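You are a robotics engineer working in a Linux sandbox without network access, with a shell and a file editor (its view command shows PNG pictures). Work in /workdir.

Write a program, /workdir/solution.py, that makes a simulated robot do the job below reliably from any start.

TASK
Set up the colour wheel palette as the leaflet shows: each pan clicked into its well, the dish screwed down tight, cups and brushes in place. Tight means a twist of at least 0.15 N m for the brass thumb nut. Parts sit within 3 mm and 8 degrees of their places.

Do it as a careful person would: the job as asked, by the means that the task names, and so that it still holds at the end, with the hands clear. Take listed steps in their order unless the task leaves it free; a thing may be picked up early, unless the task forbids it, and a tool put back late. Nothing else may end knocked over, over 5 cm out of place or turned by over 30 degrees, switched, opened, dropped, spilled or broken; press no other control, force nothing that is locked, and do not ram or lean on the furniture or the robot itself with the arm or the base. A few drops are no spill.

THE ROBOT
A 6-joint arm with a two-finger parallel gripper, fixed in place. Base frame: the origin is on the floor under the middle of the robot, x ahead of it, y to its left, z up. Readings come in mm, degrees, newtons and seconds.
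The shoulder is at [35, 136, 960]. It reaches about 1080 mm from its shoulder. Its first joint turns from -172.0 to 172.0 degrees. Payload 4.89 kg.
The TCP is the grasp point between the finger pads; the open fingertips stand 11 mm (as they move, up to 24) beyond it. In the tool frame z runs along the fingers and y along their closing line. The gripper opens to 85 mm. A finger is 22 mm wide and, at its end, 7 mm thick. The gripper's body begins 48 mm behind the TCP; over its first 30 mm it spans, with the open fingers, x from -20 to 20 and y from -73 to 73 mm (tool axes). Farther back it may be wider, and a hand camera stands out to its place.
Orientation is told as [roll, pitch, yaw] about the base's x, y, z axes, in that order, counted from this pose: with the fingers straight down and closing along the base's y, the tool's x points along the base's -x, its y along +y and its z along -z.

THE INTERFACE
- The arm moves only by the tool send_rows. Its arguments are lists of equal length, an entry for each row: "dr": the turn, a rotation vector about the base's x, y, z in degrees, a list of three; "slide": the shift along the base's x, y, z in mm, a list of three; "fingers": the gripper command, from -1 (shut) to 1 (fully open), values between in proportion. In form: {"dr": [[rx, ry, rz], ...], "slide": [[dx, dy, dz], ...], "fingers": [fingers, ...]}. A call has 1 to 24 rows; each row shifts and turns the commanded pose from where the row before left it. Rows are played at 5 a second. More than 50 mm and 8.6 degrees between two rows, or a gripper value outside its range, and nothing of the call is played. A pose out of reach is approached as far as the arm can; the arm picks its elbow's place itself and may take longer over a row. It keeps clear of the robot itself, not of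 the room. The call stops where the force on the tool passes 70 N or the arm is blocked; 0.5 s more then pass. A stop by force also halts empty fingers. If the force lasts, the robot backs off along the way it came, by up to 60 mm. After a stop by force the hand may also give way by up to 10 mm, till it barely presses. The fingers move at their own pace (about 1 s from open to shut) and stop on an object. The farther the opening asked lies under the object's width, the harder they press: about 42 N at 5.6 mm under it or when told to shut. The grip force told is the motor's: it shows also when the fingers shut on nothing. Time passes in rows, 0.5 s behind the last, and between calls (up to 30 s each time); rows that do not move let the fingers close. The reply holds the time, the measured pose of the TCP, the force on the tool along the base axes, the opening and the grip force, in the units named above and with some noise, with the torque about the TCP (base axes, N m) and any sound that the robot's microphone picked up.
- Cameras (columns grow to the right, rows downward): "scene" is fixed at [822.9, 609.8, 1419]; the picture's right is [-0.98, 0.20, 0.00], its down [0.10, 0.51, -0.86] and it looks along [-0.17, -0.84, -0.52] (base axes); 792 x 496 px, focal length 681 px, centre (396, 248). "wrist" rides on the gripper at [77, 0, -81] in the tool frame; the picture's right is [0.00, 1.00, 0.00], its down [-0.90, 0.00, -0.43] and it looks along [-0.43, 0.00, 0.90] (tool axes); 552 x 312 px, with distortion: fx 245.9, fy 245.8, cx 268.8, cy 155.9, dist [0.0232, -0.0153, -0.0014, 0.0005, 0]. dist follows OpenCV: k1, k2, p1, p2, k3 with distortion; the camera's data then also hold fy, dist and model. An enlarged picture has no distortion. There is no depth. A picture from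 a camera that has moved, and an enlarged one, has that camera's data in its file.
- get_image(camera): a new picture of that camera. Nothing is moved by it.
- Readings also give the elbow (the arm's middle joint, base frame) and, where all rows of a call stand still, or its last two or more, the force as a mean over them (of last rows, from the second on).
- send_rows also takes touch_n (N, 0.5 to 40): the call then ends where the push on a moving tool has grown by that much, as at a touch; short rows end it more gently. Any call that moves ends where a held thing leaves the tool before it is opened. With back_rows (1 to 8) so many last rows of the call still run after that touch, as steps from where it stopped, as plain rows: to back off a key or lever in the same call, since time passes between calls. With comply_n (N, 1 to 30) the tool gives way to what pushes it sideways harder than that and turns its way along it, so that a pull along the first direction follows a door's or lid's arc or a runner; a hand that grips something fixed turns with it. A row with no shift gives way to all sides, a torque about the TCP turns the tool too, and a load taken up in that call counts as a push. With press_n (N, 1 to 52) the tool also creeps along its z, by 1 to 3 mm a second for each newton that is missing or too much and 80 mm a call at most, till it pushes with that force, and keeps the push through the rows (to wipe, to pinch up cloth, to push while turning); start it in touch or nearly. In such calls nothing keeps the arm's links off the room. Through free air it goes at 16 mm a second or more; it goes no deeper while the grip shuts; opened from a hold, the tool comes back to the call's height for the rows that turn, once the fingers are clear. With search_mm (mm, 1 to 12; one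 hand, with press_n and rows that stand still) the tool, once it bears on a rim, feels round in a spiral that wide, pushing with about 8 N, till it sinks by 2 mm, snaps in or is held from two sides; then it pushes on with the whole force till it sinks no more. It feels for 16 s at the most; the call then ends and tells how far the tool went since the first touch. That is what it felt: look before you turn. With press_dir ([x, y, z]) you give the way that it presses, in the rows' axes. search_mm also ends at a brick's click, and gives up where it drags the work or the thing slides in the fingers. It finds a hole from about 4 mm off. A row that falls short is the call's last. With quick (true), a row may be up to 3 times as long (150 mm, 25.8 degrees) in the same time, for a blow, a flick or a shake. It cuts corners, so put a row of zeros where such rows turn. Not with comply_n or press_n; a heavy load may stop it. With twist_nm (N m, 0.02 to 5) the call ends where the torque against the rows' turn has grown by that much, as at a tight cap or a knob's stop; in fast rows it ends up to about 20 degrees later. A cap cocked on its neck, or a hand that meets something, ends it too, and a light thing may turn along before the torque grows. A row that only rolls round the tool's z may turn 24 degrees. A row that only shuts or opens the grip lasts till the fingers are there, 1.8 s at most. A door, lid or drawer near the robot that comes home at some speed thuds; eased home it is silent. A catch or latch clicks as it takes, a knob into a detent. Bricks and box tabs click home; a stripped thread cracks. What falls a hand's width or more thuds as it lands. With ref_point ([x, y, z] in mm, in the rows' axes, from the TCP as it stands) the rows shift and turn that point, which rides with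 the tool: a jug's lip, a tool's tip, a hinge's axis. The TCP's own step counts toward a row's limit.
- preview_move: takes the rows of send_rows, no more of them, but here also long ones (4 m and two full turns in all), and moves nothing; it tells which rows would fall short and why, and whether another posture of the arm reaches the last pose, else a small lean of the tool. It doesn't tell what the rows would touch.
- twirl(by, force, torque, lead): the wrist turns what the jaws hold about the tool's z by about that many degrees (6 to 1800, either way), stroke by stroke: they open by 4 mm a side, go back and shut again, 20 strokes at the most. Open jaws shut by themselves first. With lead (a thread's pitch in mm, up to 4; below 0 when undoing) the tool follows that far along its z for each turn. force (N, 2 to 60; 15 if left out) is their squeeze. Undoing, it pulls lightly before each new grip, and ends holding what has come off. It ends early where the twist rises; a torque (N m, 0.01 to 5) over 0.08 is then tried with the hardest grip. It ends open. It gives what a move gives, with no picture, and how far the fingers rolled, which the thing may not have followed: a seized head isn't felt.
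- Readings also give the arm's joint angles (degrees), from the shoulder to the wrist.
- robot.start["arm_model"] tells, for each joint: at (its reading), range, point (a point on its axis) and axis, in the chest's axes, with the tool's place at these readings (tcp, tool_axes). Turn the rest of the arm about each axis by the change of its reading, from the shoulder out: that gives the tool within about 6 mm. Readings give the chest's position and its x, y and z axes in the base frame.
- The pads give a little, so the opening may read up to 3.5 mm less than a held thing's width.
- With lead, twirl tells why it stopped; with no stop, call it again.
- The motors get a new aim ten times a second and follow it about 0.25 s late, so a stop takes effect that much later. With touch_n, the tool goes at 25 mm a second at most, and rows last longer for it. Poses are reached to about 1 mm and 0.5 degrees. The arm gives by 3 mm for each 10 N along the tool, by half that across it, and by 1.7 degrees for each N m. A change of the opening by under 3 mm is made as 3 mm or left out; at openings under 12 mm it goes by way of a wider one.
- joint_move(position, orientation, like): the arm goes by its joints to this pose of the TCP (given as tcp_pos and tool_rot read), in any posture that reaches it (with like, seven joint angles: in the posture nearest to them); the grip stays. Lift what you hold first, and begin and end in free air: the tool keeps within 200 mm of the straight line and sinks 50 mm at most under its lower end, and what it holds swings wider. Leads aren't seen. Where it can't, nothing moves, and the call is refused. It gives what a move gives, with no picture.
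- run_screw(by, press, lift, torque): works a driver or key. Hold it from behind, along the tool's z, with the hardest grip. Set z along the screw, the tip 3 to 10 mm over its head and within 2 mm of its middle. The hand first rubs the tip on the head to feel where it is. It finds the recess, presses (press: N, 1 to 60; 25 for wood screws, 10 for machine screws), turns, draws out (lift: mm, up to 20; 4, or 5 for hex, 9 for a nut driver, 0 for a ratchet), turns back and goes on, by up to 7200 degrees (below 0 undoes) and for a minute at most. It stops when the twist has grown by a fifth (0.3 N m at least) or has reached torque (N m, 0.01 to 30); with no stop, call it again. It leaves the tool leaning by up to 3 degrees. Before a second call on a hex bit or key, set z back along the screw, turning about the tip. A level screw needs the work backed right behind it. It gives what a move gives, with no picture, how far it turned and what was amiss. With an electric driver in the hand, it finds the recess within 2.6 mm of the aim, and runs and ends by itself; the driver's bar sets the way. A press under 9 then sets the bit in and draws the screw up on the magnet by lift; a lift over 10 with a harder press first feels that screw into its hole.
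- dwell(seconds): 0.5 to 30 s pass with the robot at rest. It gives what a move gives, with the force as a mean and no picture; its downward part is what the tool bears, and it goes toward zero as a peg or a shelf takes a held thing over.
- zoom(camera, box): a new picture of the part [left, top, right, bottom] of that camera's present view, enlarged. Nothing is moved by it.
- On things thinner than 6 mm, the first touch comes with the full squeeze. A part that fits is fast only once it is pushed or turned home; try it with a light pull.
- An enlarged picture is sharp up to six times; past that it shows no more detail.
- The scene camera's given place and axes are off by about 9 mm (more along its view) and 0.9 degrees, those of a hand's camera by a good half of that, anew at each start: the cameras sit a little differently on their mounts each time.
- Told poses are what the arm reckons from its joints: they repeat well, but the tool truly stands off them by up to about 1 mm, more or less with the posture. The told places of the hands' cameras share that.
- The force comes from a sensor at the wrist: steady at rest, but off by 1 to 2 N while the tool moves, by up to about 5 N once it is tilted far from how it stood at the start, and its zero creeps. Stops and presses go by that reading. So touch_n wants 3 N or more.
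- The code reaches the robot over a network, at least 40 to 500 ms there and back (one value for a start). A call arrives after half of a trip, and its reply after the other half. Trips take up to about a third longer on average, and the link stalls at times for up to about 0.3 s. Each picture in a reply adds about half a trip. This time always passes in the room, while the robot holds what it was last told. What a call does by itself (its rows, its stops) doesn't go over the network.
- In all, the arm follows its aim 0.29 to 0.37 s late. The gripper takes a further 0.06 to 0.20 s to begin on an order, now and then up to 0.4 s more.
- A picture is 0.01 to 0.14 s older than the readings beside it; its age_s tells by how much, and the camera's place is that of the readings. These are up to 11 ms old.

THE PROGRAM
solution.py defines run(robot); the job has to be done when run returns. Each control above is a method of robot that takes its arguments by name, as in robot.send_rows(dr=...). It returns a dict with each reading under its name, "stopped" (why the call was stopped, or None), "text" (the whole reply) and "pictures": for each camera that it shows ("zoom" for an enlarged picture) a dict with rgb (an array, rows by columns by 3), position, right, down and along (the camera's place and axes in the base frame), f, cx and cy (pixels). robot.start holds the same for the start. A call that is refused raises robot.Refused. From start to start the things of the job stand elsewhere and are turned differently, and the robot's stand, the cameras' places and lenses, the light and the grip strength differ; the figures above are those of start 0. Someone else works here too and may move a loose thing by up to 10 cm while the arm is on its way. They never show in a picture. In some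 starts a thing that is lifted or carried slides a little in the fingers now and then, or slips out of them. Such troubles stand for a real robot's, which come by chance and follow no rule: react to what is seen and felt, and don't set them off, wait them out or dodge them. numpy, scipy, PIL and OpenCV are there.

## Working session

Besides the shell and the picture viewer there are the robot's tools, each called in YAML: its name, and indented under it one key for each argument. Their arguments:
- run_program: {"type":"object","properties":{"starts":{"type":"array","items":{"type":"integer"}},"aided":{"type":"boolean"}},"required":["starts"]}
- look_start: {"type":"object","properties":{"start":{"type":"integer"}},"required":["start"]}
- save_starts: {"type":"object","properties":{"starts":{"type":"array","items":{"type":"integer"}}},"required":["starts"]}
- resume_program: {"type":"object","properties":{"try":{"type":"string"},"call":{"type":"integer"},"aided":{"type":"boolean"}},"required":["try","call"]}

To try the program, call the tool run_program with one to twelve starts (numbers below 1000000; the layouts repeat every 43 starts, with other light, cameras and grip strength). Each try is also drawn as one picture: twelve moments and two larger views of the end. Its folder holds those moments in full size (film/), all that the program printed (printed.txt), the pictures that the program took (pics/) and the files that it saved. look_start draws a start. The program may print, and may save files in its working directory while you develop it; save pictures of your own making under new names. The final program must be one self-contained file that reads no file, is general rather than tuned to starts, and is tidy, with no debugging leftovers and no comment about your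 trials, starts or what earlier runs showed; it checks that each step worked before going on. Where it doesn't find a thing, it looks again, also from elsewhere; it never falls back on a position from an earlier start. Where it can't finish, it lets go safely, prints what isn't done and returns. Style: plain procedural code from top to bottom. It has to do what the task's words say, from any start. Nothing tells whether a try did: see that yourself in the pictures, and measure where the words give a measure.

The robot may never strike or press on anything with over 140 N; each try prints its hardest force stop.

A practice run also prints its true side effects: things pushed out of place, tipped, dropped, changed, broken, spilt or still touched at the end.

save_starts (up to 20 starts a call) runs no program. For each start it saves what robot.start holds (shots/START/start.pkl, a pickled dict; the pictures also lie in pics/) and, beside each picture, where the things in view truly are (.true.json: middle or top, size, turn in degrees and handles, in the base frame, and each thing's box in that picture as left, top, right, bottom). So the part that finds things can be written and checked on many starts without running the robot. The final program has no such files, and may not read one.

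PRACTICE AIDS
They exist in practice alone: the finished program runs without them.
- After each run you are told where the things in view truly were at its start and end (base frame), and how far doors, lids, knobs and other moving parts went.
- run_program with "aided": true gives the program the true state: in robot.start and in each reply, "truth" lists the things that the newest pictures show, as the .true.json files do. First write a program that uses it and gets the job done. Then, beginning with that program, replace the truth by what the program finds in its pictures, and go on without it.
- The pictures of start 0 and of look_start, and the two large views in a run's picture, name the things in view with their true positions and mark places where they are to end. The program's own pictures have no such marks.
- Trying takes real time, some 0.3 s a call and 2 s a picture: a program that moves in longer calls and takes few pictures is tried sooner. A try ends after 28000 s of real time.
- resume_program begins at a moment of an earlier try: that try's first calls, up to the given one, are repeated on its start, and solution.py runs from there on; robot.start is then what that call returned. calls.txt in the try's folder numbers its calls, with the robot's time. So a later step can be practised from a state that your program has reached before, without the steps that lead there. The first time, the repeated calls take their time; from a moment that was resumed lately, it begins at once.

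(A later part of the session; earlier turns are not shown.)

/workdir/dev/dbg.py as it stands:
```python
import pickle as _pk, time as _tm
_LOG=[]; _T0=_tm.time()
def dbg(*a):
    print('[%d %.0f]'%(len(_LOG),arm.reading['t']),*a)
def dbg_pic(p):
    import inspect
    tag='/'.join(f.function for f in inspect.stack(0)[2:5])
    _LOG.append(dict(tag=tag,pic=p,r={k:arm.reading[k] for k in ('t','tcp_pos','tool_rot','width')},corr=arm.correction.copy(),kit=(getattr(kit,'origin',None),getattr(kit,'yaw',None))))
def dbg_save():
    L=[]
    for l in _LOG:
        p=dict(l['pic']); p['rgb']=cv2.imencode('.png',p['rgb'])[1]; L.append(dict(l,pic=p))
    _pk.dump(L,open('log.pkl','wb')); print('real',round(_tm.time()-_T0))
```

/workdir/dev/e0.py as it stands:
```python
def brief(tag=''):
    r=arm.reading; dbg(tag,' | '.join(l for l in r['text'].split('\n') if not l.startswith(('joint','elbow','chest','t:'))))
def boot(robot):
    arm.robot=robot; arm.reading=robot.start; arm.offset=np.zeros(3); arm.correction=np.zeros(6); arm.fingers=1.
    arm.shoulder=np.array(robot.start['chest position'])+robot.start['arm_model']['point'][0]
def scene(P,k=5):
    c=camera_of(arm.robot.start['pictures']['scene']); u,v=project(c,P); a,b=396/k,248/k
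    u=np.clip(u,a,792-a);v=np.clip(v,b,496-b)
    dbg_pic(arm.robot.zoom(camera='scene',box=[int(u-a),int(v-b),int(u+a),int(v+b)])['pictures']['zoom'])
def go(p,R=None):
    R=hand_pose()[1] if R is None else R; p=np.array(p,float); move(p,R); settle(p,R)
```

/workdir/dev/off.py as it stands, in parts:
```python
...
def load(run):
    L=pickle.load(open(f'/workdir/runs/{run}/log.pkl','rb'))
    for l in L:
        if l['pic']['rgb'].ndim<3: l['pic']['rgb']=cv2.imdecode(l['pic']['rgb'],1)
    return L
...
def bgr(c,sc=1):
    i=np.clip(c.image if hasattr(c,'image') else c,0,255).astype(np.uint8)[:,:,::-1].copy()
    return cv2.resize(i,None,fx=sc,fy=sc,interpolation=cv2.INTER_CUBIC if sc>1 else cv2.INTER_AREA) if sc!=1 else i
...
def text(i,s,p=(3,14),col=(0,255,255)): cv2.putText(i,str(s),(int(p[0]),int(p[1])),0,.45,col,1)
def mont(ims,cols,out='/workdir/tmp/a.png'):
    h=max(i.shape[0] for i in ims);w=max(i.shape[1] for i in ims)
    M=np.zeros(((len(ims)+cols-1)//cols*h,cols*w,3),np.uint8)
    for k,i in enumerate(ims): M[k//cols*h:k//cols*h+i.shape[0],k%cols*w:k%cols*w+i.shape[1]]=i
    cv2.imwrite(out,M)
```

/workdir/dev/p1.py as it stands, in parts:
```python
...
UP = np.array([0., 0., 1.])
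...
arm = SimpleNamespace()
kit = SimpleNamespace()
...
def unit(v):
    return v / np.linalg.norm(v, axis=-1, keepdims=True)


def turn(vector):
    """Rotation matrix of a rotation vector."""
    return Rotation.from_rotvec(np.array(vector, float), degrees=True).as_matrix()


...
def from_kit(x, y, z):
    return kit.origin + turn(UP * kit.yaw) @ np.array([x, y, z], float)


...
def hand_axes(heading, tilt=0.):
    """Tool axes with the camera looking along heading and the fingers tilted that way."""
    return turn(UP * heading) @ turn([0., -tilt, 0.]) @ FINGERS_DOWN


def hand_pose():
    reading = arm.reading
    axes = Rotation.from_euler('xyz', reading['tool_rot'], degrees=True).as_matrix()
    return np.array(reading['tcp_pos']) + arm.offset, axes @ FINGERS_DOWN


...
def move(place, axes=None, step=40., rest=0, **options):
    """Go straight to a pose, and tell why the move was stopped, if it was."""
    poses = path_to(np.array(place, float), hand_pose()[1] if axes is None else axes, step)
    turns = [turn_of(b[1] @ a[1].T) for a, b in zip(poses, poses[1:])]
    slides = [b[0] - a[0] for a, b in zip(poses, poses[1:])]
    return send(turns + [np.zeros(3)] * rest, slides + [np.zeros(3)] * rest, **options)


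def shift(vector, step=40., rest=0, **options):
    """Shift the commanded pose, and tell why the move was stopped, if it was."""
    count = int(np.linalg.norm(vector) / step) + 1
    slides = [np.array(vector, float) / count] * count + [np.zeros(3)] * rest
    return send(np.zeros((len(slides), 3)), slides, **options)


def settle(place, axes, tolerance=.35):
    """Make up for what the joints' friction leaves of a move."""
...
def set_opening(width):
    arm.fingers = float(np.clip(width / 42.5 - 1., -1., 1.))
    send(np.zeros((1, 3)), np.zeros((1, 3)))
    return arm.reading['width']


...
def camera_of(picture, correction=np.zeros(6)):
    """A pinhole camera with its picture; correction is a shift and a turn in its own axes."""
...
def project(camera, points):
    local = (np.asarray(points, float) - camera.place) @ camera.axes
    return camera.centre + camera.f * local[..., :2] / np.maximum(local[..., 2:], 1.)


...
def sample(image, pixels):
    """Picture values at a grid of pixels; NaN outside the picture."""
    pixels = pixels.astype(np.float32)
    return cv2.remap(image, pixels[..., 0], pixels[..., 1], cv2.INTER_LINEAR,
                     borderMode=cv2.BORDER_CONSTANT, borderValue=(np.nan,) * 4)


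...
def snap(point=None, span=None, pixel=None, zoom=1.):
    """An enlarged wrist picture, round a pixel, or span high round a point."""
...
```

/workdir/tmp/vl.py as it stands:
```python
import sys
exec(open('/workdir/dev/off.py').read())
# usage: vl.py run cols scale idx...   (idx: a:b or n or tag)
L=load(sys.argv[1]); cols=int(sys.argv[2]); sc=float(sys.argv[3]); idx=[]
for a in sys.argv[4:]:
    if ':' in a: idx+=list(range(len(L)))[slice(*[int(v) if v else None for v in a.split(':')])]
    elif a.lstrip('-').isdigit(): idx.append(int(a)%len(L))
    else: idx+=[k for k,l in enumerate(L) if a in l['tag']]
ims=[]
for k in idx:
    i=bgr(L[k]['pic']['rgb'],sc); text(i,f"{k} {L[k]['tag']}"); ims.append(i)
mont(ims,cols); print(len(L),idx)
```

View /workdir/tmp/a.png

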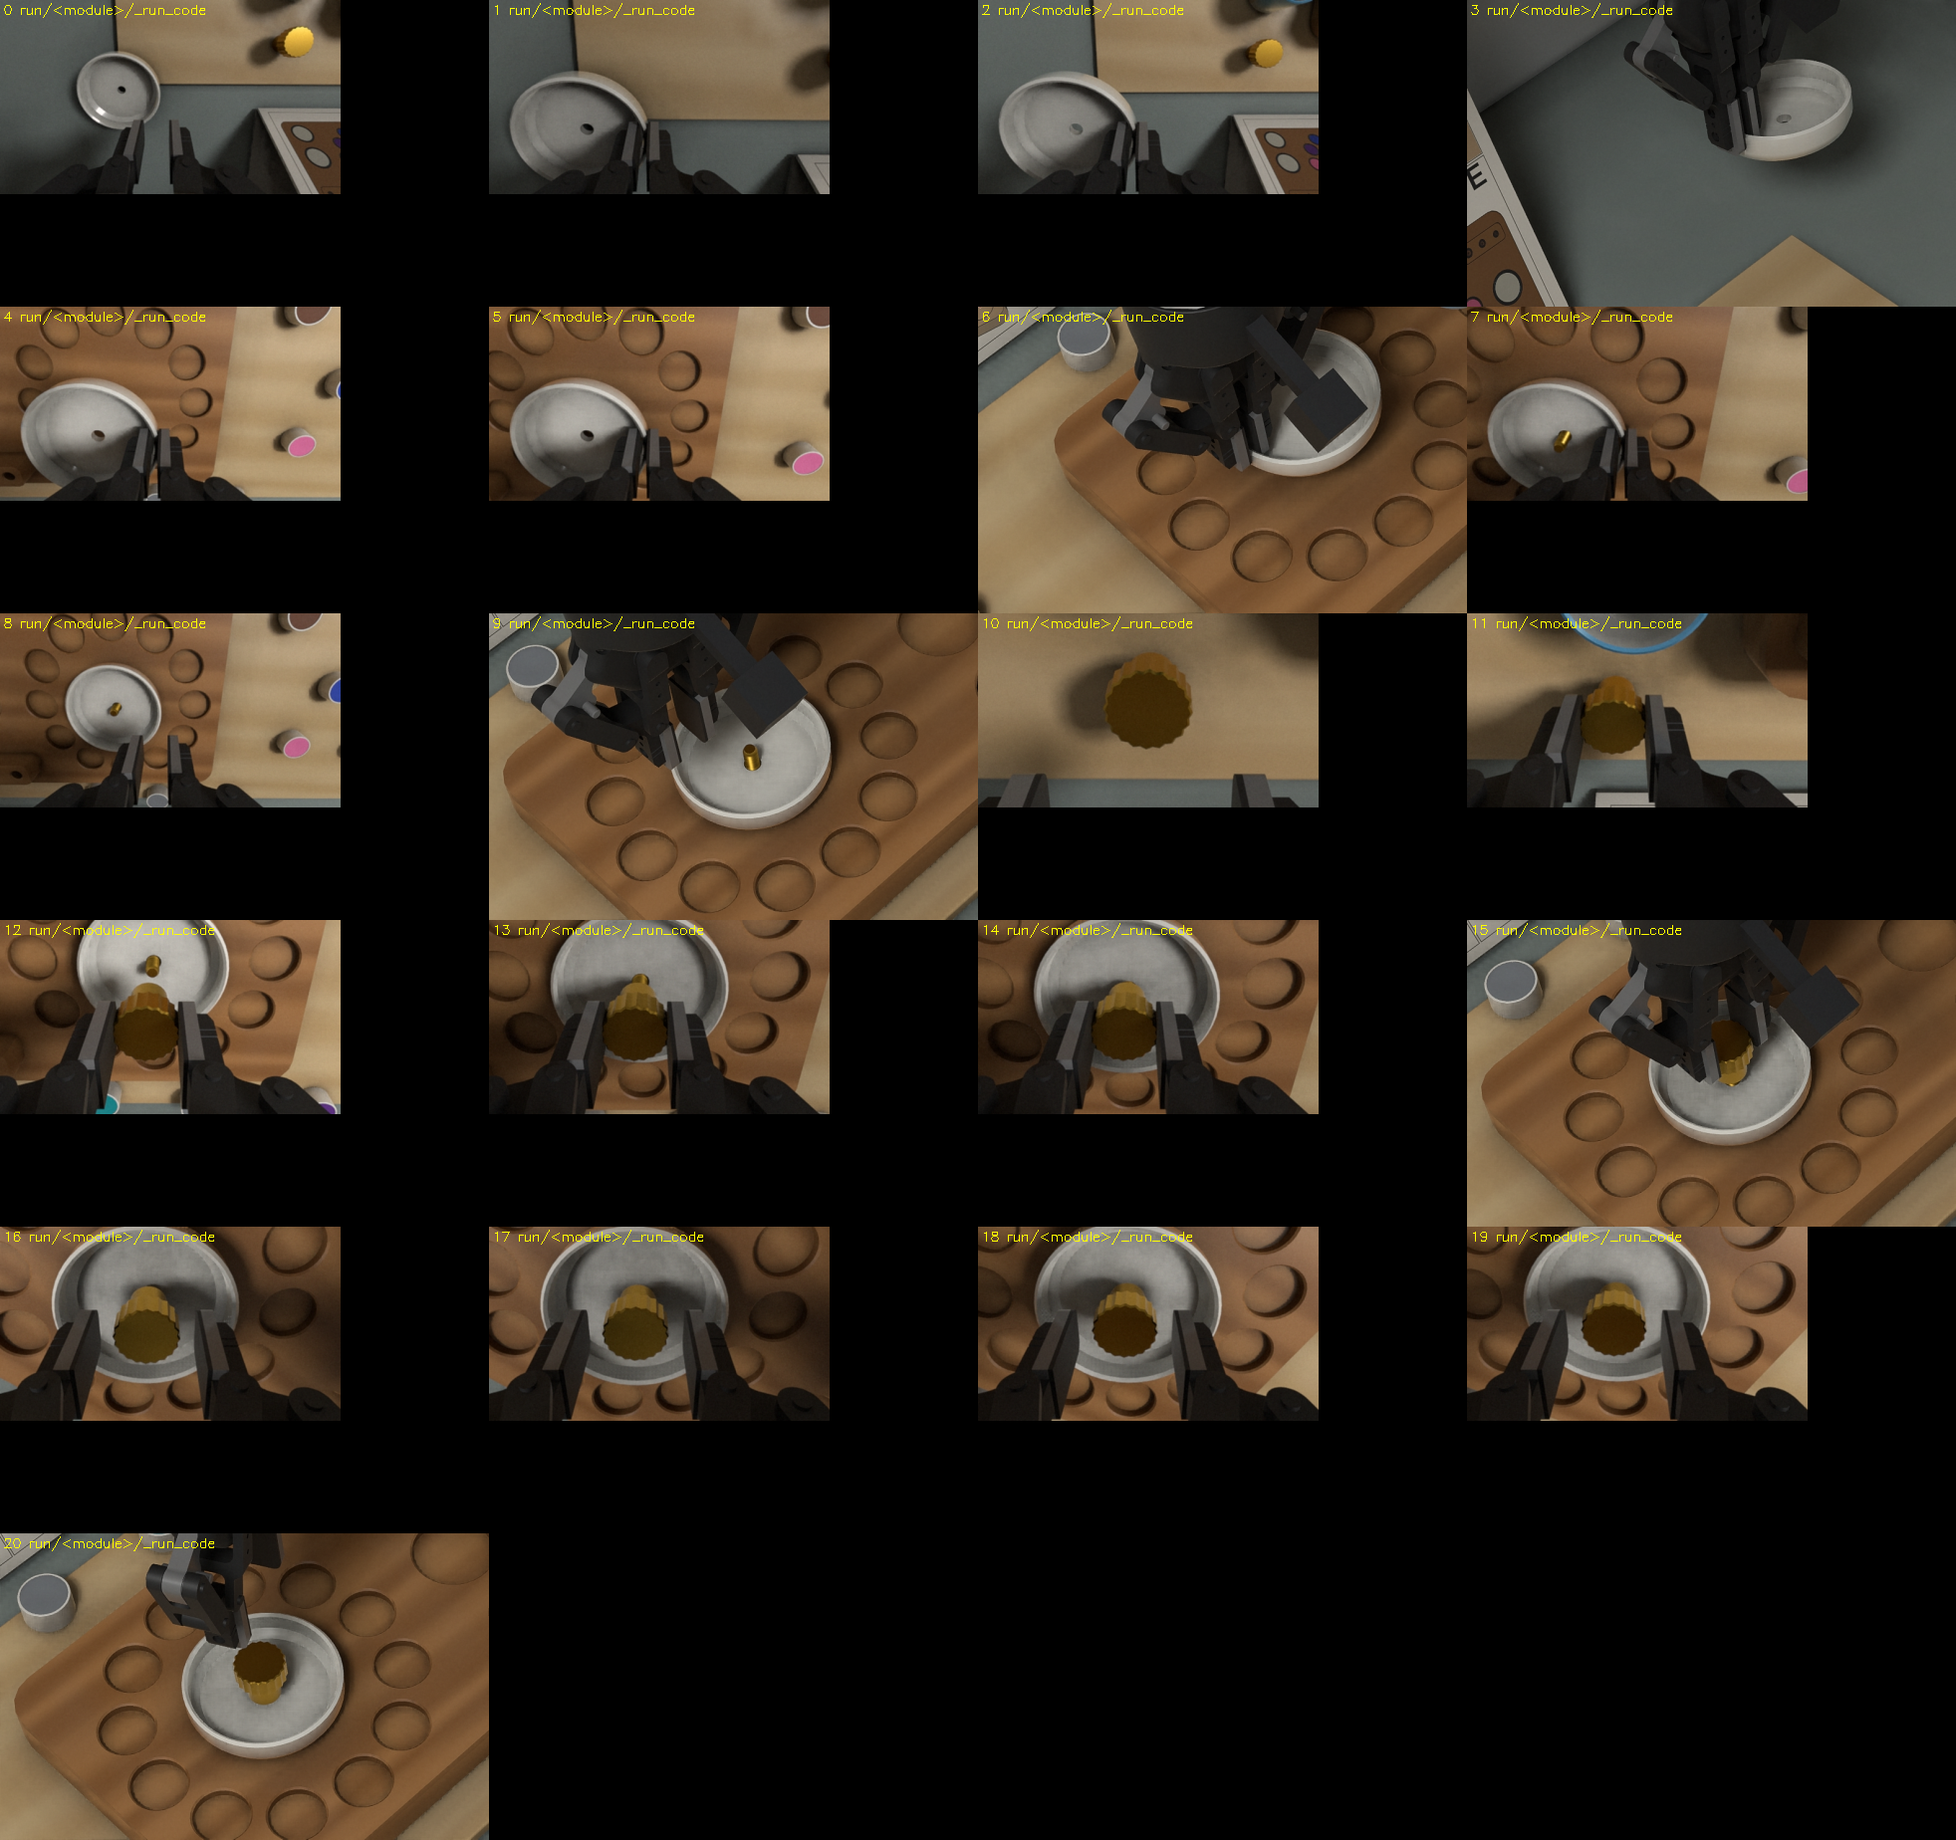

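View /workdir/start0/pics/000_scene.png

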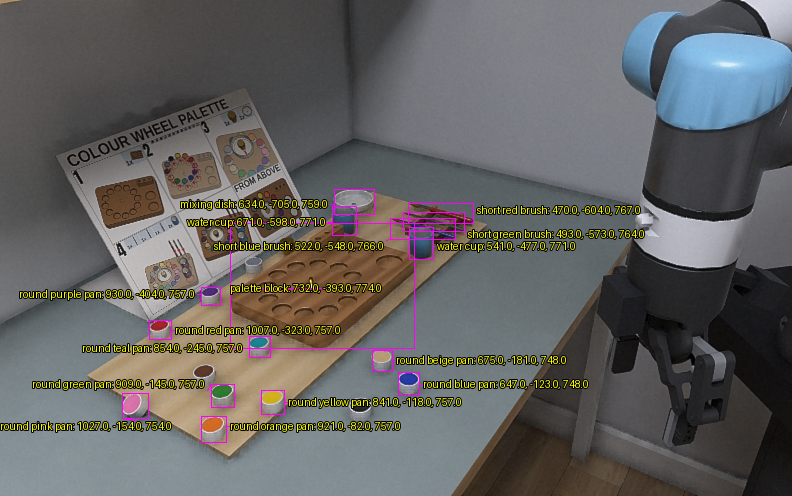

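```bash
cd /workdir; ls shots/7 shots/7/pics; python3 - <<'E'
import json,glob
for f in glob.glob('shots/7/pics/*scene*.true.json'):
    d=json.load(open(f)); 
    for t in (d if isinstance(d,list) else d.get('things',d)): print(t)
E
python3 - <<'E'
import pickle
L=pickle.load(open('/workdir/runs/006_start7/log.pkl','rb'))
print([(k,l['tag']) for k,l in enumerate(L)])
E
cat runs/009_start7/printed.txt | cut -c1-420 | tail -8
```

```text
shots/7:
pics
start.pkl

shots/7/pics:
000_scene.json
000_scene.png
000_scene.true.json
000_wrist.json
000_wrist.png
000_wrist.true.json
{'name': 'palette block', 'centre': [595.0, 240.0, 774.0], 'size': [284.0, 204.0, 50.0], 'yaw': -90.0, 'tilt': 0, 'foot_top_z': [749.0, 799.0], 'box': [246, 150, 441, 322]}
{'name': 'mixing dish', 'centre': [762.0, -127.0, 758.0], 'size': [86.0, 86.0, 20.0], 'yaw': -67.0, 'tilt': 12, 'foot_top_z': [736.0, 779.0], 'box': [399, 60, 442, 92]}
{'name': 'water cup', 'centre': [520.0, 45.0, 771.0], 'size': [46.0, 46.0, 45.0], 'yaw': -90.0, 'tilt': 0, 'foot_top_z': [749.0, 794.0], 'box': [440, 169, 468, 205]}
{'name': 'water cup', 'centre': [647.0, 51.0, 771.0], 'size': [46.0, 46.0, 45.0], 'yaw': 135.0, 'tilt': 0, 'foot_top_z': [749.0, 794.0], 'box': [387, 133, 413, 168]}
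{'name': 'short red brush', 'centre': [560.0, -94.0, 767.0], 'size': [10.0, 10.0, 155.0], 'yaw': -90.0, 'tilt': 90, 'foot_top_z': [762.0, 772.0], 'box': [456, 113, 521, 158]}
{'name': 'short blue brush', 'centre': [557.0, -18.0, 766.0], 'size': [8.0, 8.0, 149.0], 'yaw': -90.0, 'tilt': 90, 'foot_top_z': [762.0, 770.0], 'box': [432, 137, 494, 182]}
{'name': 'short green brush', 'centre': [554.0, -56.0, 764.0], 'size': [6.0, 6.0, 143.0], 'yaw': -90.0, 'tilt': 90, 'foot_top_z': [761.0, 767.0], 'box': [448, 128, 507, 170]}
{'name': 'round yellow pan', 'centre': [364.0, 254.0, 748.0], 'size': [30.0, 30.0, 17.0], 'yaw': 145.0, 'tilt': 0, 'foot_top_z': [740.0, 757.0], 'box': [429, 316, 449, 337]}
{'name': 'round orange pan', 'centre': [443.0, 276.0, 748.0], 'size': [30.0, 30.0, 17.0], 'yaw': -89.0, 'tilt': 0, 'foot_top_z': [740.0, 757.0], 'box': [385, 294, 403, 315]}
{'name': 'round red pan', 'centre': [660.0, 567.0, 757.0], 'size': [30.0, 30.0, 17.0], 'yaw': 24.0, 'tilt': 0, 'foot_top_z': [749.0, 766.0], 'box': [154, 324, 176, 346]}
{'name': 'round pink pan', 'centre': [653.0, 480.0, 757.0], 'size': [30.0, 30.0, 17.0], 'yaw': 40.0, 'tilt': 0, 'foot_top_z': [749.0, 766.0], 'box': [202, 292, 223, 313]}
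{'name': 'round purple pan', 'centre': [747.0, 422.0, 757.0], 'size': [30.0, 30.0, 17.0], 'yaw': 129.0, 'tilt': 0, 'foot_top_z': [749.0, 766.0], 'box': [196, 236, 216, 256]}
{'name': 'round blue pan', 'centre': [582.0, 508.0, 757.0], 'size': [30.0, 30.0, 17.0], 'yaw': -74.0, 'tilt': 0, 'foot_top_z': [749.0, 766.0], 'box': [215, 331, 236, 353]}
{'name': 'round teal pan', 'centre': [737.0, 234.0, 757.0], 'size': [30.0, 30.0, 17.0], 'yaw': -22.0, 'tilt': 0, 'foot_top_z': [749.0, 766.0], 'box': [285, 177, 303, 195]}
{'name': 'round green pan', 'centre': [414.0, 390.0, 748.0], 'size': [30.0, 30.0, 17.0], 'yaw': 125.0, 'tilt': 0, 'foot_top_z': [740.0, 757.0], 'box': [346, 352, 366, 375]}
{'name': 'round beige pan', 'centre': [455.0, 564.0, 754.0], 'size': [30.0, 30.0, 17.0], 'yaw': -62.0, 'tilt': 26, 'foot_top_z': [737.0, 770.0], 'box': [239, 414, 261, 436]}
[(0, 'pan'), (1, 'wide'), (2, 'hand'), (3, 'pan'), (4, 'wide'), (5, 'hand'), (6, 'pan'), (7, 'wide'), (8, 'hand'), (9, 'pan'), (10, 'wide'), (11, 'hand'), (12, 'pan'), (13, 'wide'), (14, 'hand'), (15, 'pan'), (16, 'wide'), (17, 'hand'), (18, 'pan'), (19, 'wide'), (20, 'hand'), (21, 'thing'), (22, 'thing'), (23, 'thing'), (24, 'thing'), (25, 'thing'), (26, 'thing'), (27, 'thing'), (28, 'thing'), (29, 'thing'), (30, 'thing'), (31, 'thing'), (32, 'thing'), (33, 'thing'), (34, 'thing'), (35, 'thing'), (36, 'thing'), (37, 'thing'), (38, 'thing'), (39, 'thing'), (40, 'thing')]
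[11 65] nut tcp_pos: [710.8, 43.6, 789.5] | tool_rot: [-0.1, -0.1, 0.0] | ft_force: [0.1, 0.4, 0.0] | mean force: [-0.08, 0.44, 0.11] | wrist_torque: [-0.04, 0.02, 0.0] | width: 27.6 | grasp_force: 30.9
[14 80] STOP stopped in row 1: the force on the tool changed by as much as was asked; the commanded pose now lies on the row's line, as far along as the tool got [595.2, 280.1, 829.8]
[14 80] nut on tcp_pos: [595.2, 280.1, 829.8] | tool_rot: [0.1, -0.2, 0.1] | ft_force: [-0.2, 0.6, 0.1] | wrist_torque: [-0.08, -0.03, 0.02] | width: 27.6 | grasp_force: 30.8 | stopped in row 1: the force on the tool changed by as much as was asked; the commanded pose now lies on the row's line, as far along as the tool got
[16 147] twirl tcp_pos: [595.1, 280.3, 828.3] | tool_rot: [0.6, -0.6, -139.9] | ft_force: [0.5, 0.4, -0.1] | mean force: [0.47, 0.47, -0.18] | wrist_torque: [-0.05, 0.06, 0.0] | width: 41.3 | grasp_force: 0.1 | fingers rolled: 1040.0 | strokes: 7
[17 212] twirl tcp_pos: [595.5, 280.5, 827.2] | tool_rot: [0.0, -0.5, -139.5] | ft_force: [0.9, 0.2, -0.3] | mean force: [0.76, 0.12, -0.14] | wrist_torque: [-0.02, 0.12, 0.0] | width: 40.9 | grasp_force: 0.1 | fingers rolled: 900.0 | strokes: 6
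[18 248] twirl tcp_pos: [595.4, 280.3, 828.4] | tool_rot: [-0.1, 0.1, 29.7] | ft_force: [0.6, 0.6, -0.4] | mean force: [0.56, 0.71, -0.31] | wrist_torque: [-0.08, 0.08, 0.0] | width: 40.9 | grasp_force: 0.1 | fingers rolled: 227.0 | strokes: 4 | stopped: the twist at the wrist rose to the torque asked for
[19 261] twirl tcp_pos: [595.2, 280.3, 829.0] | tool_rot: [0.0, 0.1, 28.5] | ft_force: [0.2, 1.3, -0.7] | mean force: [0.38, 1.13, -0.63] | wrist_torque: [-0.19, 0.01, -0.02] | width: 40.9 | grasp_force: 0.0 | fingers rolled: 0.0 | strokes: 2 | stopped: the twist at the wrist rose to the torque asked for
real 156
```

```bash
cd /workdir; python3 tmp/vl.py 006_start7 4 0.8 21:41
```

```text
41 [21, 22, 23, 24, 25, 26, 27, 28, 29, 30, 31, 32, 33, 34, 35, 36, 37, 38, 39, 40]
```

View /workdir/tmp/a.png

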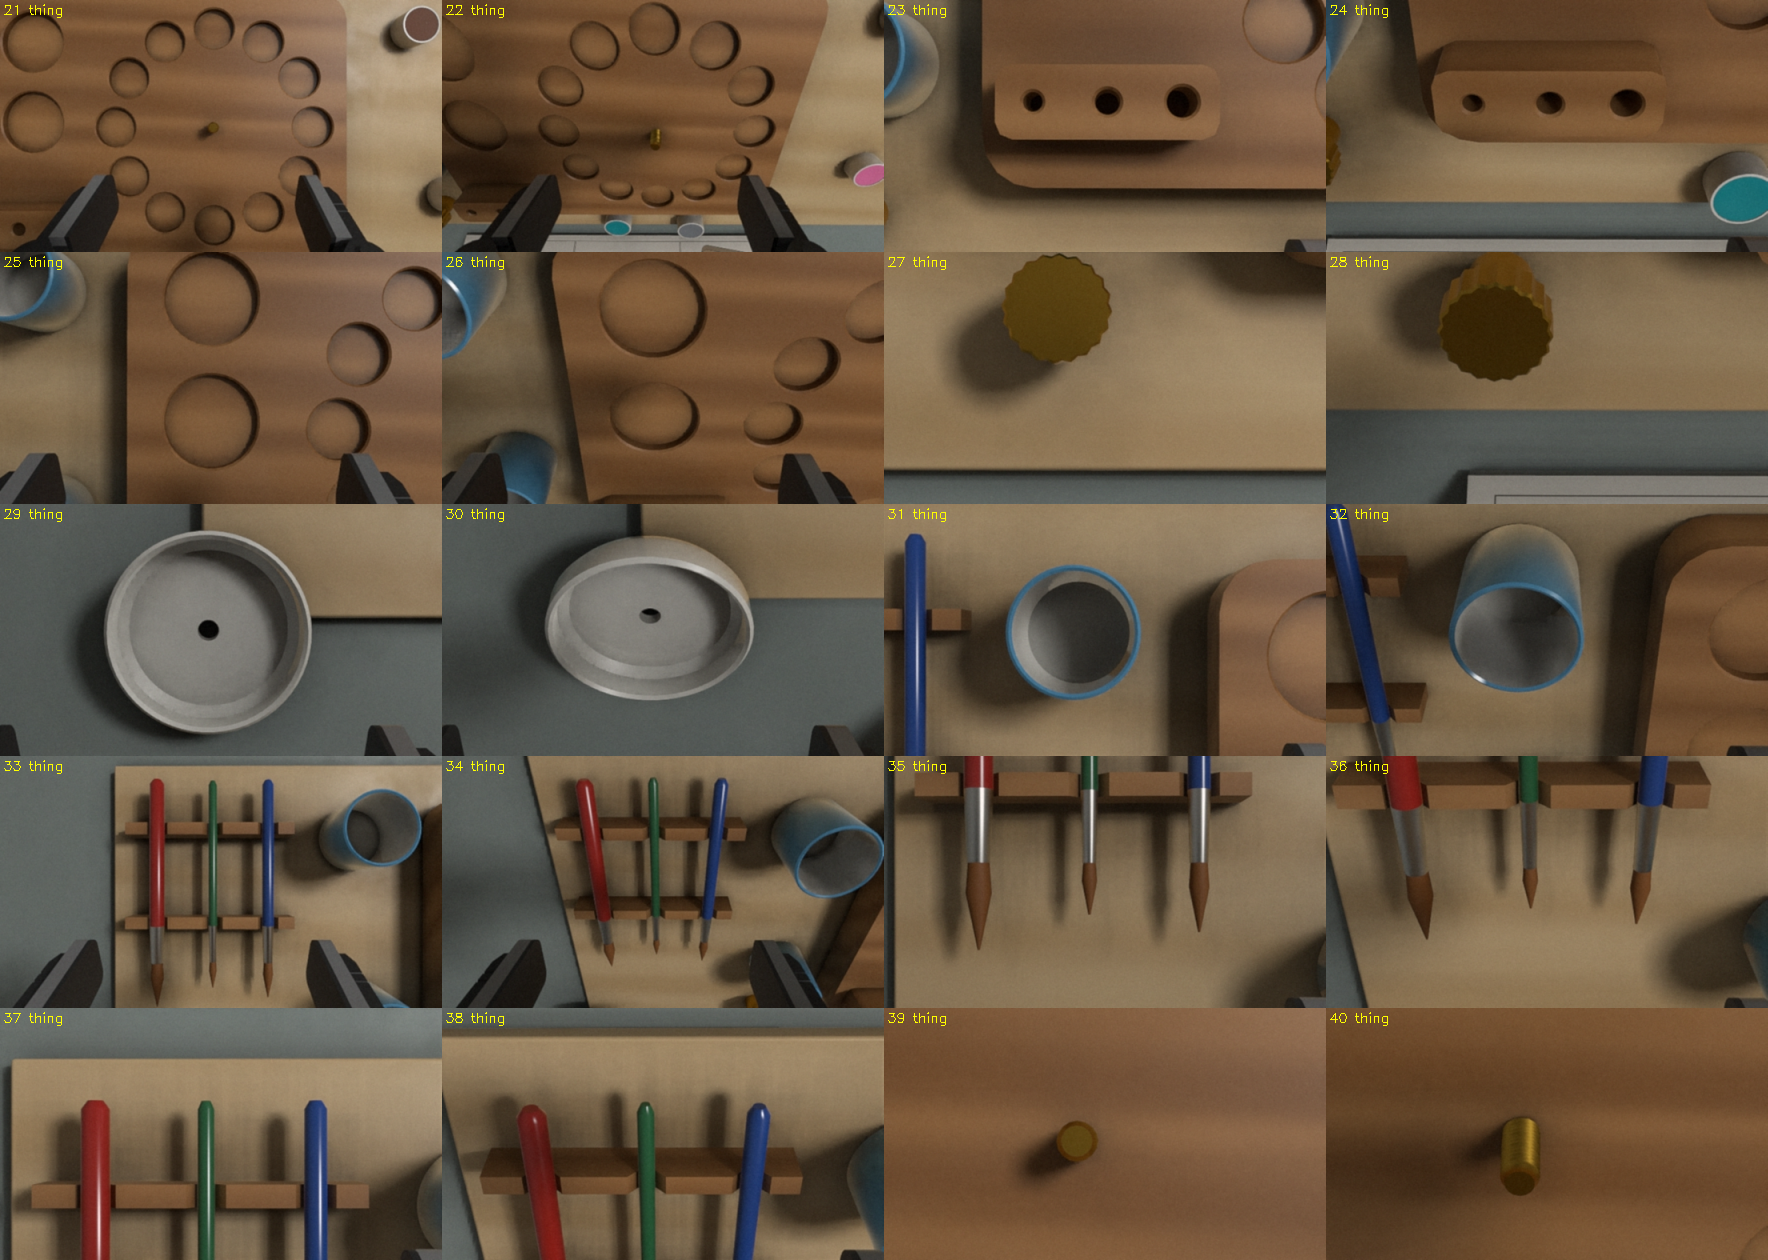

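```bash
cd /workdir; cat > dev/e3.py <<'E'
def run(robot):
    boot(robot); arm.correction=np.array([6.6,.85,-6.15,.52,-.15,.11]); kit.origin=np.array([594.7,240.,0]);kit.yaw=-90.05
    go([500,0,900])
    R=hand_axes(0)
    for c,w in (((647,51),(100,-4)),((520,45),(100,-66))):
        set_opening(62); g=np.array([c[0],c[1],794-18+22.])
        move(g+UP*70,R); go(g+UP*25,R); snap(zoom=1.3); move(g,R,touch_n=6); settle(g,R); set_opening(43); brief('cup'); snap(zoom=1.3)
        move(g+UP*50); t=from_kit(w[0],w[1],g[2]+22); move(t+UP*28); go(t+UP*9,R); snap(zoom=1.3); shift([0,0,-16],touch_n=4); brief('cup down'); set_opening(58); shift([0,0,60],rest=2); snap(zoom=1.3)
    scene(from_kit(100,-30,790))
    for x,z,bx in ((334,767,68),(258,766,94),(296,764,120)):
        R=hand_axes(kit.yaw+90,-30); c=from_kit(x,-44,z); g=c-R[:,2]*16
        set_opening(24); move(np.r_[g[:2],900],R); go(g-R[:,2]*25,R); snap(zoom=1.3); move(g,R,touch_n=6); settle(g,R); set_opening(0); brief('brush'); snap(zoom=1.3); scene(c)
        end=R.T@(from_kit(x,-113,z)-g); snap(g+R@end,40)
        move(g+UP*110); R=hand_axes(kit.yaw+90+45,60); b=from_kit(bx,70,799)
        move(g+UP*130,R); move(b+UP*35-R@end,R); go(b+UP*4-R@end,R); snap(zoom=1.3); snap(b,40); scene(b+UP*30,4)
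        shift([0,0,-50],touch_n=4); brief('brush down'); dbg('end z',(hand_pose()[0]+hand_pose()[1]@end).round(1), b); snap(zoom=1.3)
        set_opening(18); shift(-R[:,2]*50,rest=2); snap(zoom=1.3); scene(b+UP*50,3); shift([0,0,30])
    dbg_save()
E
cat dev/p1.py dev/dbg.py dev/e0.py dev/e3.py > solution.py
```

```text
(no output)
```

run_program:
  starts: [7]

```text
start 7: the program ran to its end; ended at 163 s after 156 calls; force stops 0; side effects: none; picture: runs/010_start7/film.png
truly, at the start (base frame, mm): palette block middle [595.0, 240.0, 774.0], turned -90.0 degrees; mixing dish middle [762.0, -127.0, 758.0], turned -67.0 degrees; water cup middle [520.0, 45.0, 771.0], turned -90.0 degrees; water cup middle [647.0, 51.0, 771.0], turned 135.0 degrees; short red brush middle [560.0, -94.0, 767.0], turned -90.0 degrees; short blue brush middle [557.0, -18.0, 766.0], turned -90.0 degrees; short green brush middle [554.0, -56.0, 764.0], turned -90.0 degrees; round yellow pan middle [364.0, 254.0, 748.0], turned 145.0 degrees; round orange pan middle [443.0, 276.0, 748.0], turned -89.0 degrees; round red pan middle [660.0, 567.0, 757.0], turned 24.0 degrees; round pink pan middle [653.0, 480.0, 757.0], turned 40.0 degrees; round purple pan middle [747.0, 422.0, 757.0], turned 129.0 degrees; round blue pan middle [582.0, 508.0, 757.0], turned -74.0 degrees; round teal pan middle [737.0, 234.0, 757.0], turned -22.0 degrees; round green pan middle [414.0, 390.0, 748.0], turned 125.0 degrees; round beige pan middle [455.0, 564.0, 754.0], turned -62.0 degrees
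truly, at the end (base frame, mm): palette block middle [595.0, 240.0, 774.0], turned -90.0 degrees; mixing dish middle [762.0, -127.0, 758.0], turned -67.0 degrees; water cup middle [529.0, 140.0, 793.0], turned -90.0 degrees; water cup middle [591.0, 140.0, 793.0], turned 134.0 degrees; short red brush middle [665.0, 172.0, 854.0], turned -46.0 degrees; short blue brush middle [665.0, 146.0, 851.0], turned -43.0 degrees; short green brush middle [664.0, 119.0, 849.0], turned -33.0 degrees; round yellow pan middle [364.0, 254.0, 748.0], turned 145.0 degrees; round orange pan middle [443.0, 276.0, 748.0], turned -89.0 degrees; round red pan middle [660.0, 567.0, 757.0], turned 24.0 degrees; round pink pan middle [653.0, 480.0, 757.0], turned 40.0 degrees; round purple pan middle [747.0, 422.0, 757.0], turned 129.0 degrees; round blue pan middle [582.0, 508.0, 757.0], turned -74.0 degrees; round teal pan middle [737.0, 234.0, 757.0], turned -22.0 degrees; round green pan middle [414.0, 390.0, 748.0], turned 125.0 degrees; round beige pan middle [455.0, 564.0, 754.0], turned -62.0 degrees
ked; the commanded pose now lies on the row's line, as far along as the tool got
[10 71] brush tcp_pos: [558.0, -93.9, 781.2] | tool_rot: [0.1, 30.2, -0.3] | ft_force: [0.4, -0.4, 0.0] | mean force: [0.52, -0.47, -0.02] | wrist_torque: [0.05, 0.09, -0.01] | width: 10.1 | grasp_force: 31.1
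[16 87] STOP stopped in row 2: the force on the tool changed by as much as was asked; the commanded pose now lies on the row's line, as far along as the tool got [654.6, 161.4, 852.6]
[16 87] brush down tcp_pos: [654.6, 161.4, 852.6] | tool_rot: [-0.1, -60.0, 45.0] | ft_force: [-1.9, -1.7, -0.7] | wrist_torque: [0.13, -0.15, -0.07] | width: 10.1 | grasp_force: 30.9 | stopped in row 2: the force on the tool changed by as much as was asked; the commanded pose now lies on the row's line, as far along as the tool got
[16 87] end z [663.6 171.4 775.3] [664.64063216 171.93893938 799.        ]
[20 109] brush tcp_pos: [558.8, -18.0, 780.2] | tool_rot: [-0.4, 29.7, -0.2] | ft_force: [0.1, -0.7, -0.1] | mean force: [0.2, -0.7, -0.37] | wrist_torque: [0.13, 0.03, -0.04] | width: 8.0 | grasp_force: 30.1
[26 124] STOP stopped in row 2: the force on the tool changed by as much as was asked; the commanded pose now lies on the row's line, as far along as the tool got [654.8, 136.0, 853.5]
[26 124] brush down tcp_pos: [654.8, 136.0, 853.5] | tool_rot: [-0.4, -60.0, 45.6] | ft_force: [-1.8, -1.3, -1.2] | wrist_torque: [0.16, -0.24, -0.13] | width: 8.0 | grasp_force: 31.1 | stopped in row 2: the force on the tool changed by as much as was asked; the commanded pose now lies on the row's line, as far along as the tool got
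[26 124] end z [664.1 145.9 776. ] [664.61794288 145.93894928 799.        ]
[30 146] brush tcp_pos: [558.8, -56.3, 778.7] | tool_rot: [0.3, 29.8, -0.1] | ft_force: [-0.4, 1.0, 0.5] | mean force: [-0.18, 0.49, 0.36] | wrist_torque: [0.09, -0.05, 0.01] | width: 5.9 | grasp_force: 29.4
[36 159] STOP stopped in row 1: the force on the tool changed by as much as was asked; the commanded pose now lies on the row's line, as far along as the tool got [654.6, 109.9, 873.7]
[36 159] brush down tcp_pos: [654.6, 109.9, 873.7] | tool_rot: [0.3, -60.0, 44.8] | ft_force: [-2.5, -1.5, -1.2] | wrist_torque: [0.16, -0.24, -0.14] | width: 5.9 | grasp_force: 29.3 | stopped in row 1: the force on the tool changed by as much as was asked; the commanded pose now lies on the row's line, as far along as the tool got
[36 159] end z [663.3 120.1 796.7] [664.5952536  119.93895918 799.        ]
real 93
```

```bash
cd /workdir; python3 tmp/vl.py 010_start7 5 0.5 0: ; cut -c1-300 runs/010_start7/printed.txt | head -8
```

```text
39 [0, 1, 2, 3, 4, 5, 6, 7, 8, 9, 10, 11, 12, 13, 14, 15, 16, 17, 18, 19, 20, 21, 22, 23, 24, 25, 26, 27, 28, 29, 30, 31, 32, 33, 34, 35, 36, 37, 38]
[1 21] cup tcp_pos: [646.9, 50.9, 797.6] | tool_rot: [0.0, -0.1, 0.2] | ft_force: [-0.7, -0.2, 0.2] | mean force: [-0.7, -0.06, 0.14] | wrist_torque: [-0.01, -0.11, 0.0] | width: 45.5 | grasp_force: 16.5
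[3 31] STOP stopped in row 1: the force on the tool changed by as much as was asked; the commanded pose now lies on the row's line, as far along as the tool got [590.6, 140.4, 819.1]
[3 31] cup down tcp_pos: [590.6, 140.4, 819.1] | tool_rot: [0.0, -0.2, -0.3] | ft_force: [-0.1, 0.2, 1.0] | wrist_torque: [-0.02, -0.05, 0.0] | width: 45.5 | grasp_force: 16.8 | stopped in row 1: the force on the tool changed by as much as was asked; the commanded pose now lies on the row's line, as
[5 50] cup tcp_pos: [520.3, 45.0, 797.6] | tool_rot: [-0.2, -0.1, -0.3] | ft_force: [0.2, 0.3, 0.1] | mean force: [0.27, 0.28, -0.02] | wrist_torque: [-0.05, 0.03, -0.01] | width: 45.8 | grasp_force: 17.2
[7 56] STOP stopped in row 1: the force on the tool changed by as much as was asked; the commanded pose now lies on the row's line, as far along as the tool got [529.7, 139.7, 819.3]
[7 56] cup down tcp_pos: [529.7, 139.7, 819.3] | tool_rot: [0.1, -0.4, 0.1] | ft_force: [0.2, 0.0, -0.4] | wrist_torque: [0.03, 0.01, 0.01] | width: 45.8 | grasp_force: 16.9 | stopped in row 1: the force on the tool changed by as much as was asked; the commanded pose now lies on the row's line, as f
[10 71] brush tcp_pos: [558.0, -93.9, 781.2] | tool_rot: [0.1, 30.2, -0.3] | ft_force: [0.4, -0.4, 0.0] | mean force: [0.52, -0.47, -0.02] | wrist_torque: [0.05, 0.09, -0.01] | width: 10.1 | grasp_force: 31.1
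[16 87] STOP stopped in row 2: the force on the tool changed by as much as was asked; the commanded pose now lies on the row's line, as far along as the tool got [654.6, 161.4, 852.6]
```

View /workdir/tmp/a.png

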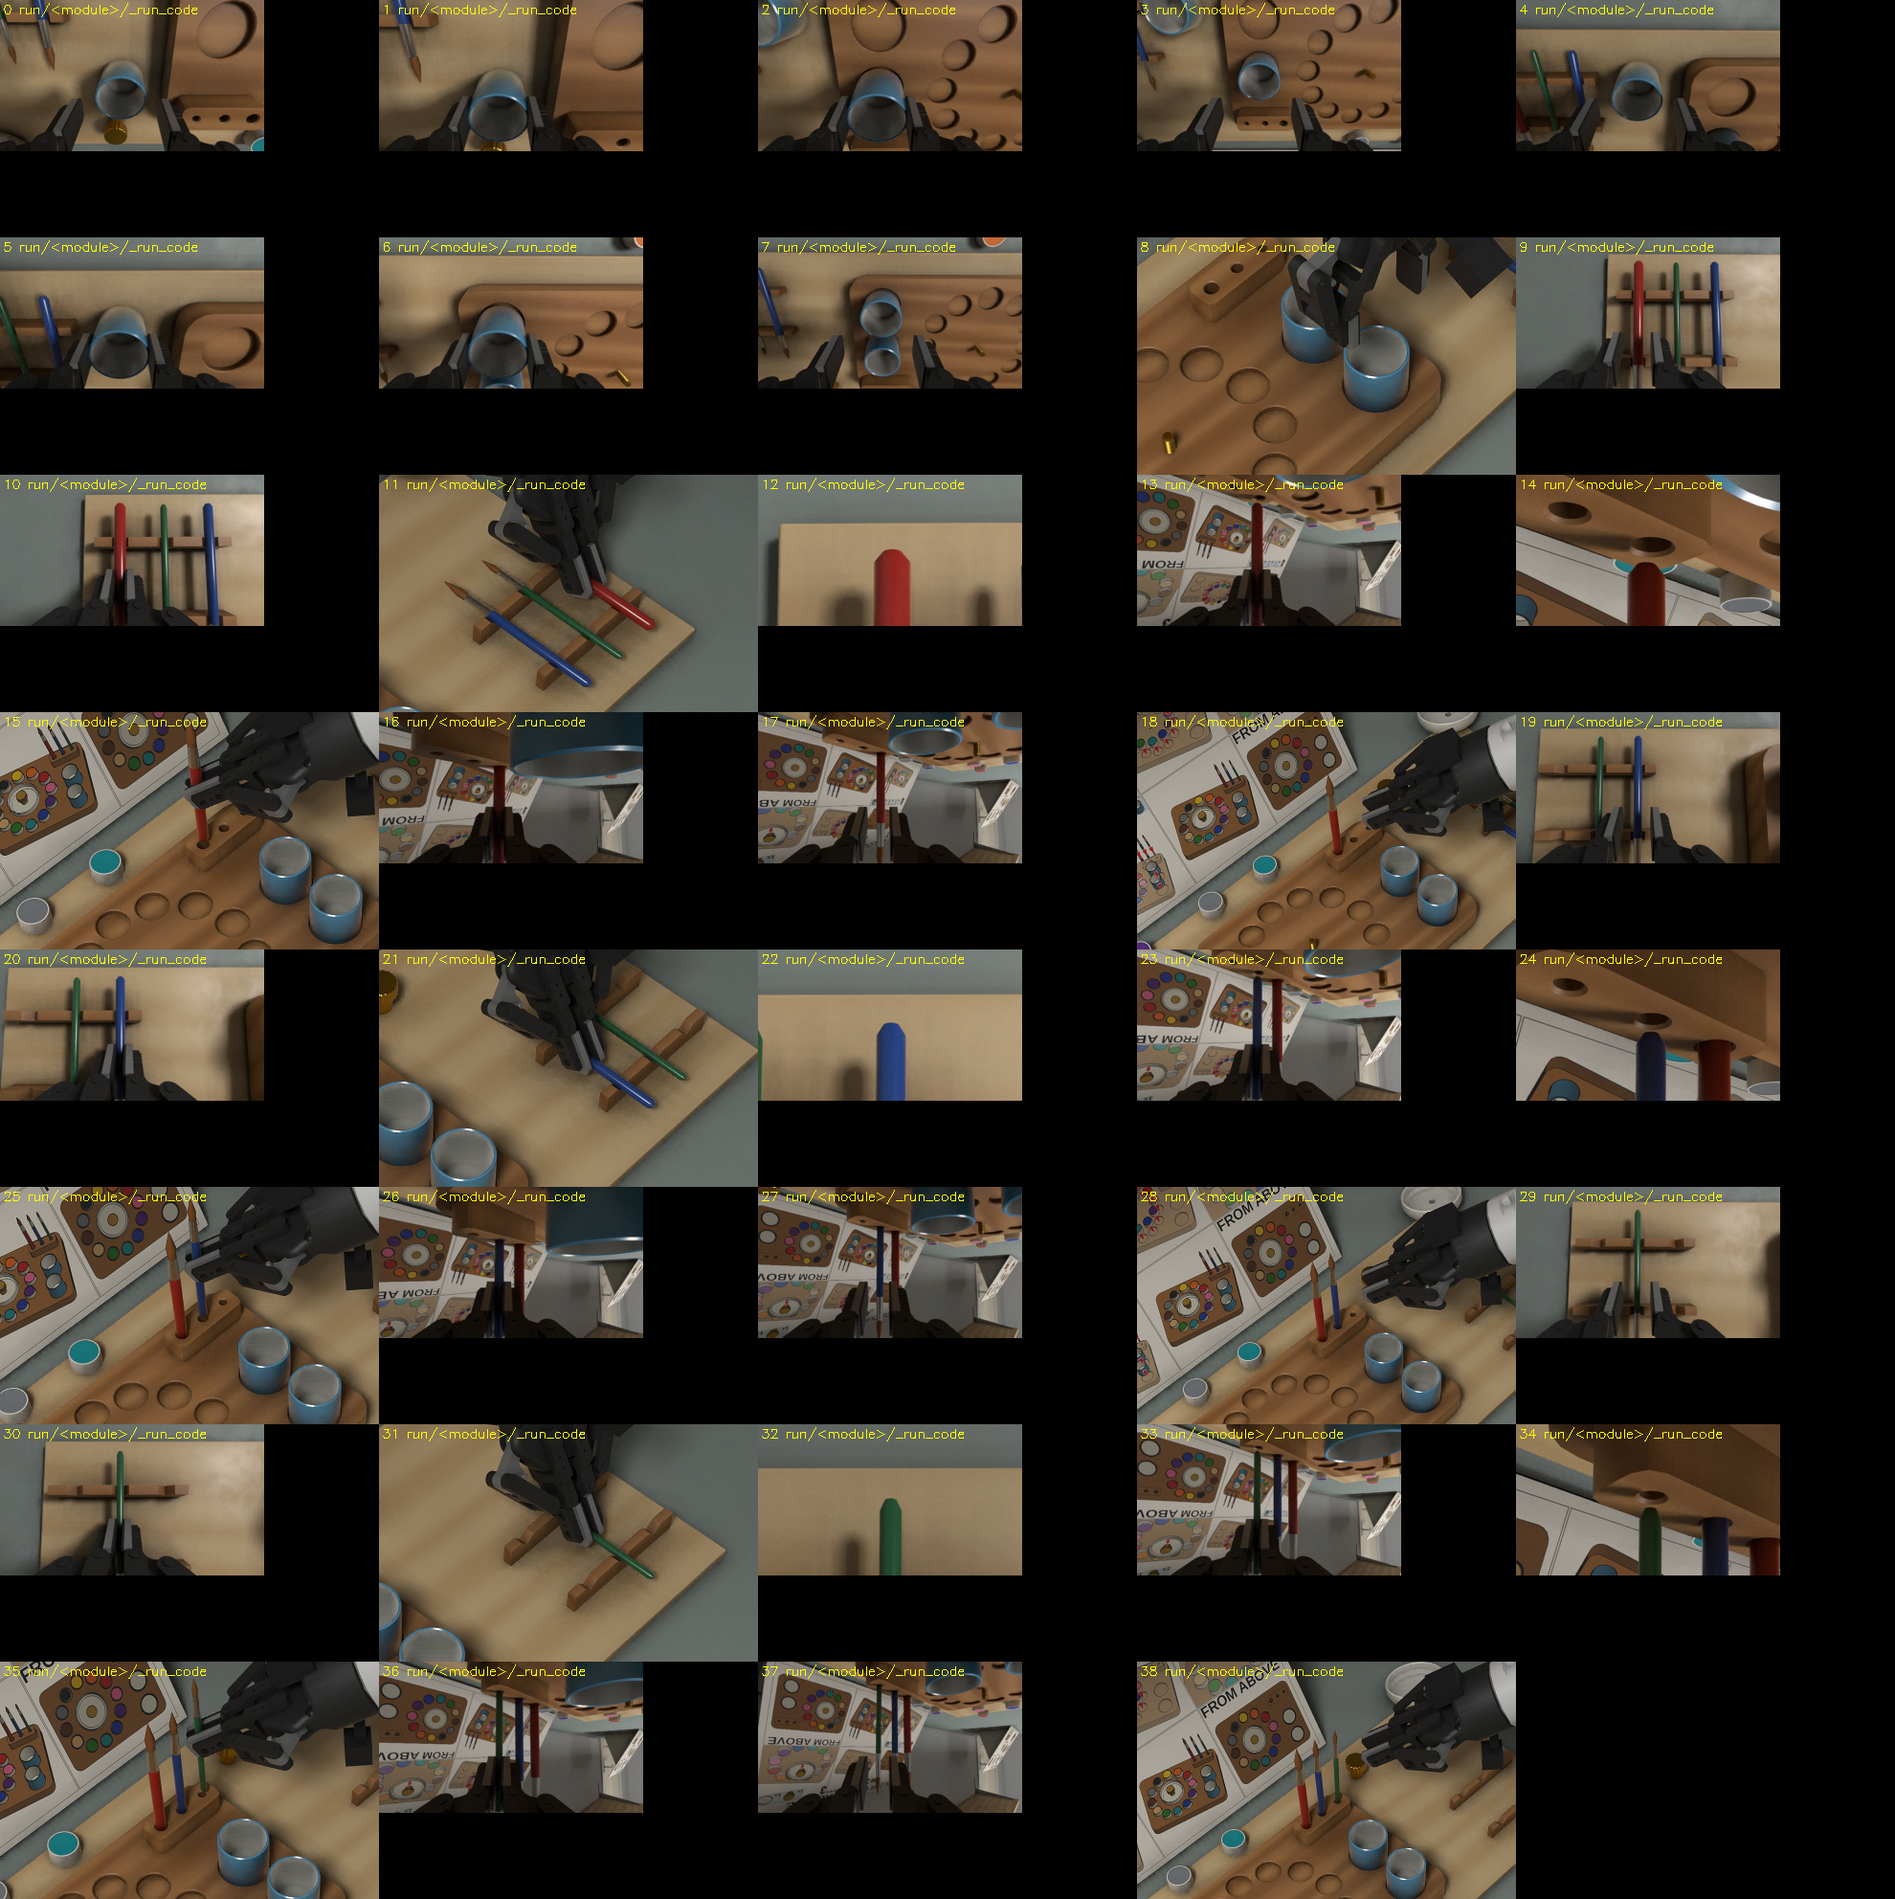

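```bash
cd /workdir; cat > tmp/t10.py <<'E'
exec(open('dev/off.py').read())
import json
ims=[]
for s in range(31):
    st=pickle.load(open(f'shots/{s}/start.pkl','rb')); c=camera_of(st['pictures']['scene'])
    d=json.load(open(f'shots/{s}/pics/000_scene.true.json')); d=d if isinstance(d,list) else d['things']
    b=[t for t in d if 'block' in t['name']][0]; kit.origin=np.r_[b['centre'][:2],0]; kit.yaw=b['yaw']
    up=unit(np.array([0,172,250.]))
    u,v=np.meshgrid(np.arange(-100,240,1.),np.arange(270,-20,-1.))
    P=np.array([0,178,740.])+u[...,None]*[1,0,0]+v[...,None]*up
    i=np.nan_to_num(sample(c.image,project(c,P@turn(UP*kit.yaw).T+kit.origin))); i=i/np.percentile(i,90,axis=(0,1))*230
    i=bgr(i,.8); text(i,s,col=(0,0,255)); ims.append(i)
mont(ims,7)
E
python3 tmp/t10.py
```

```text
(no output)
```

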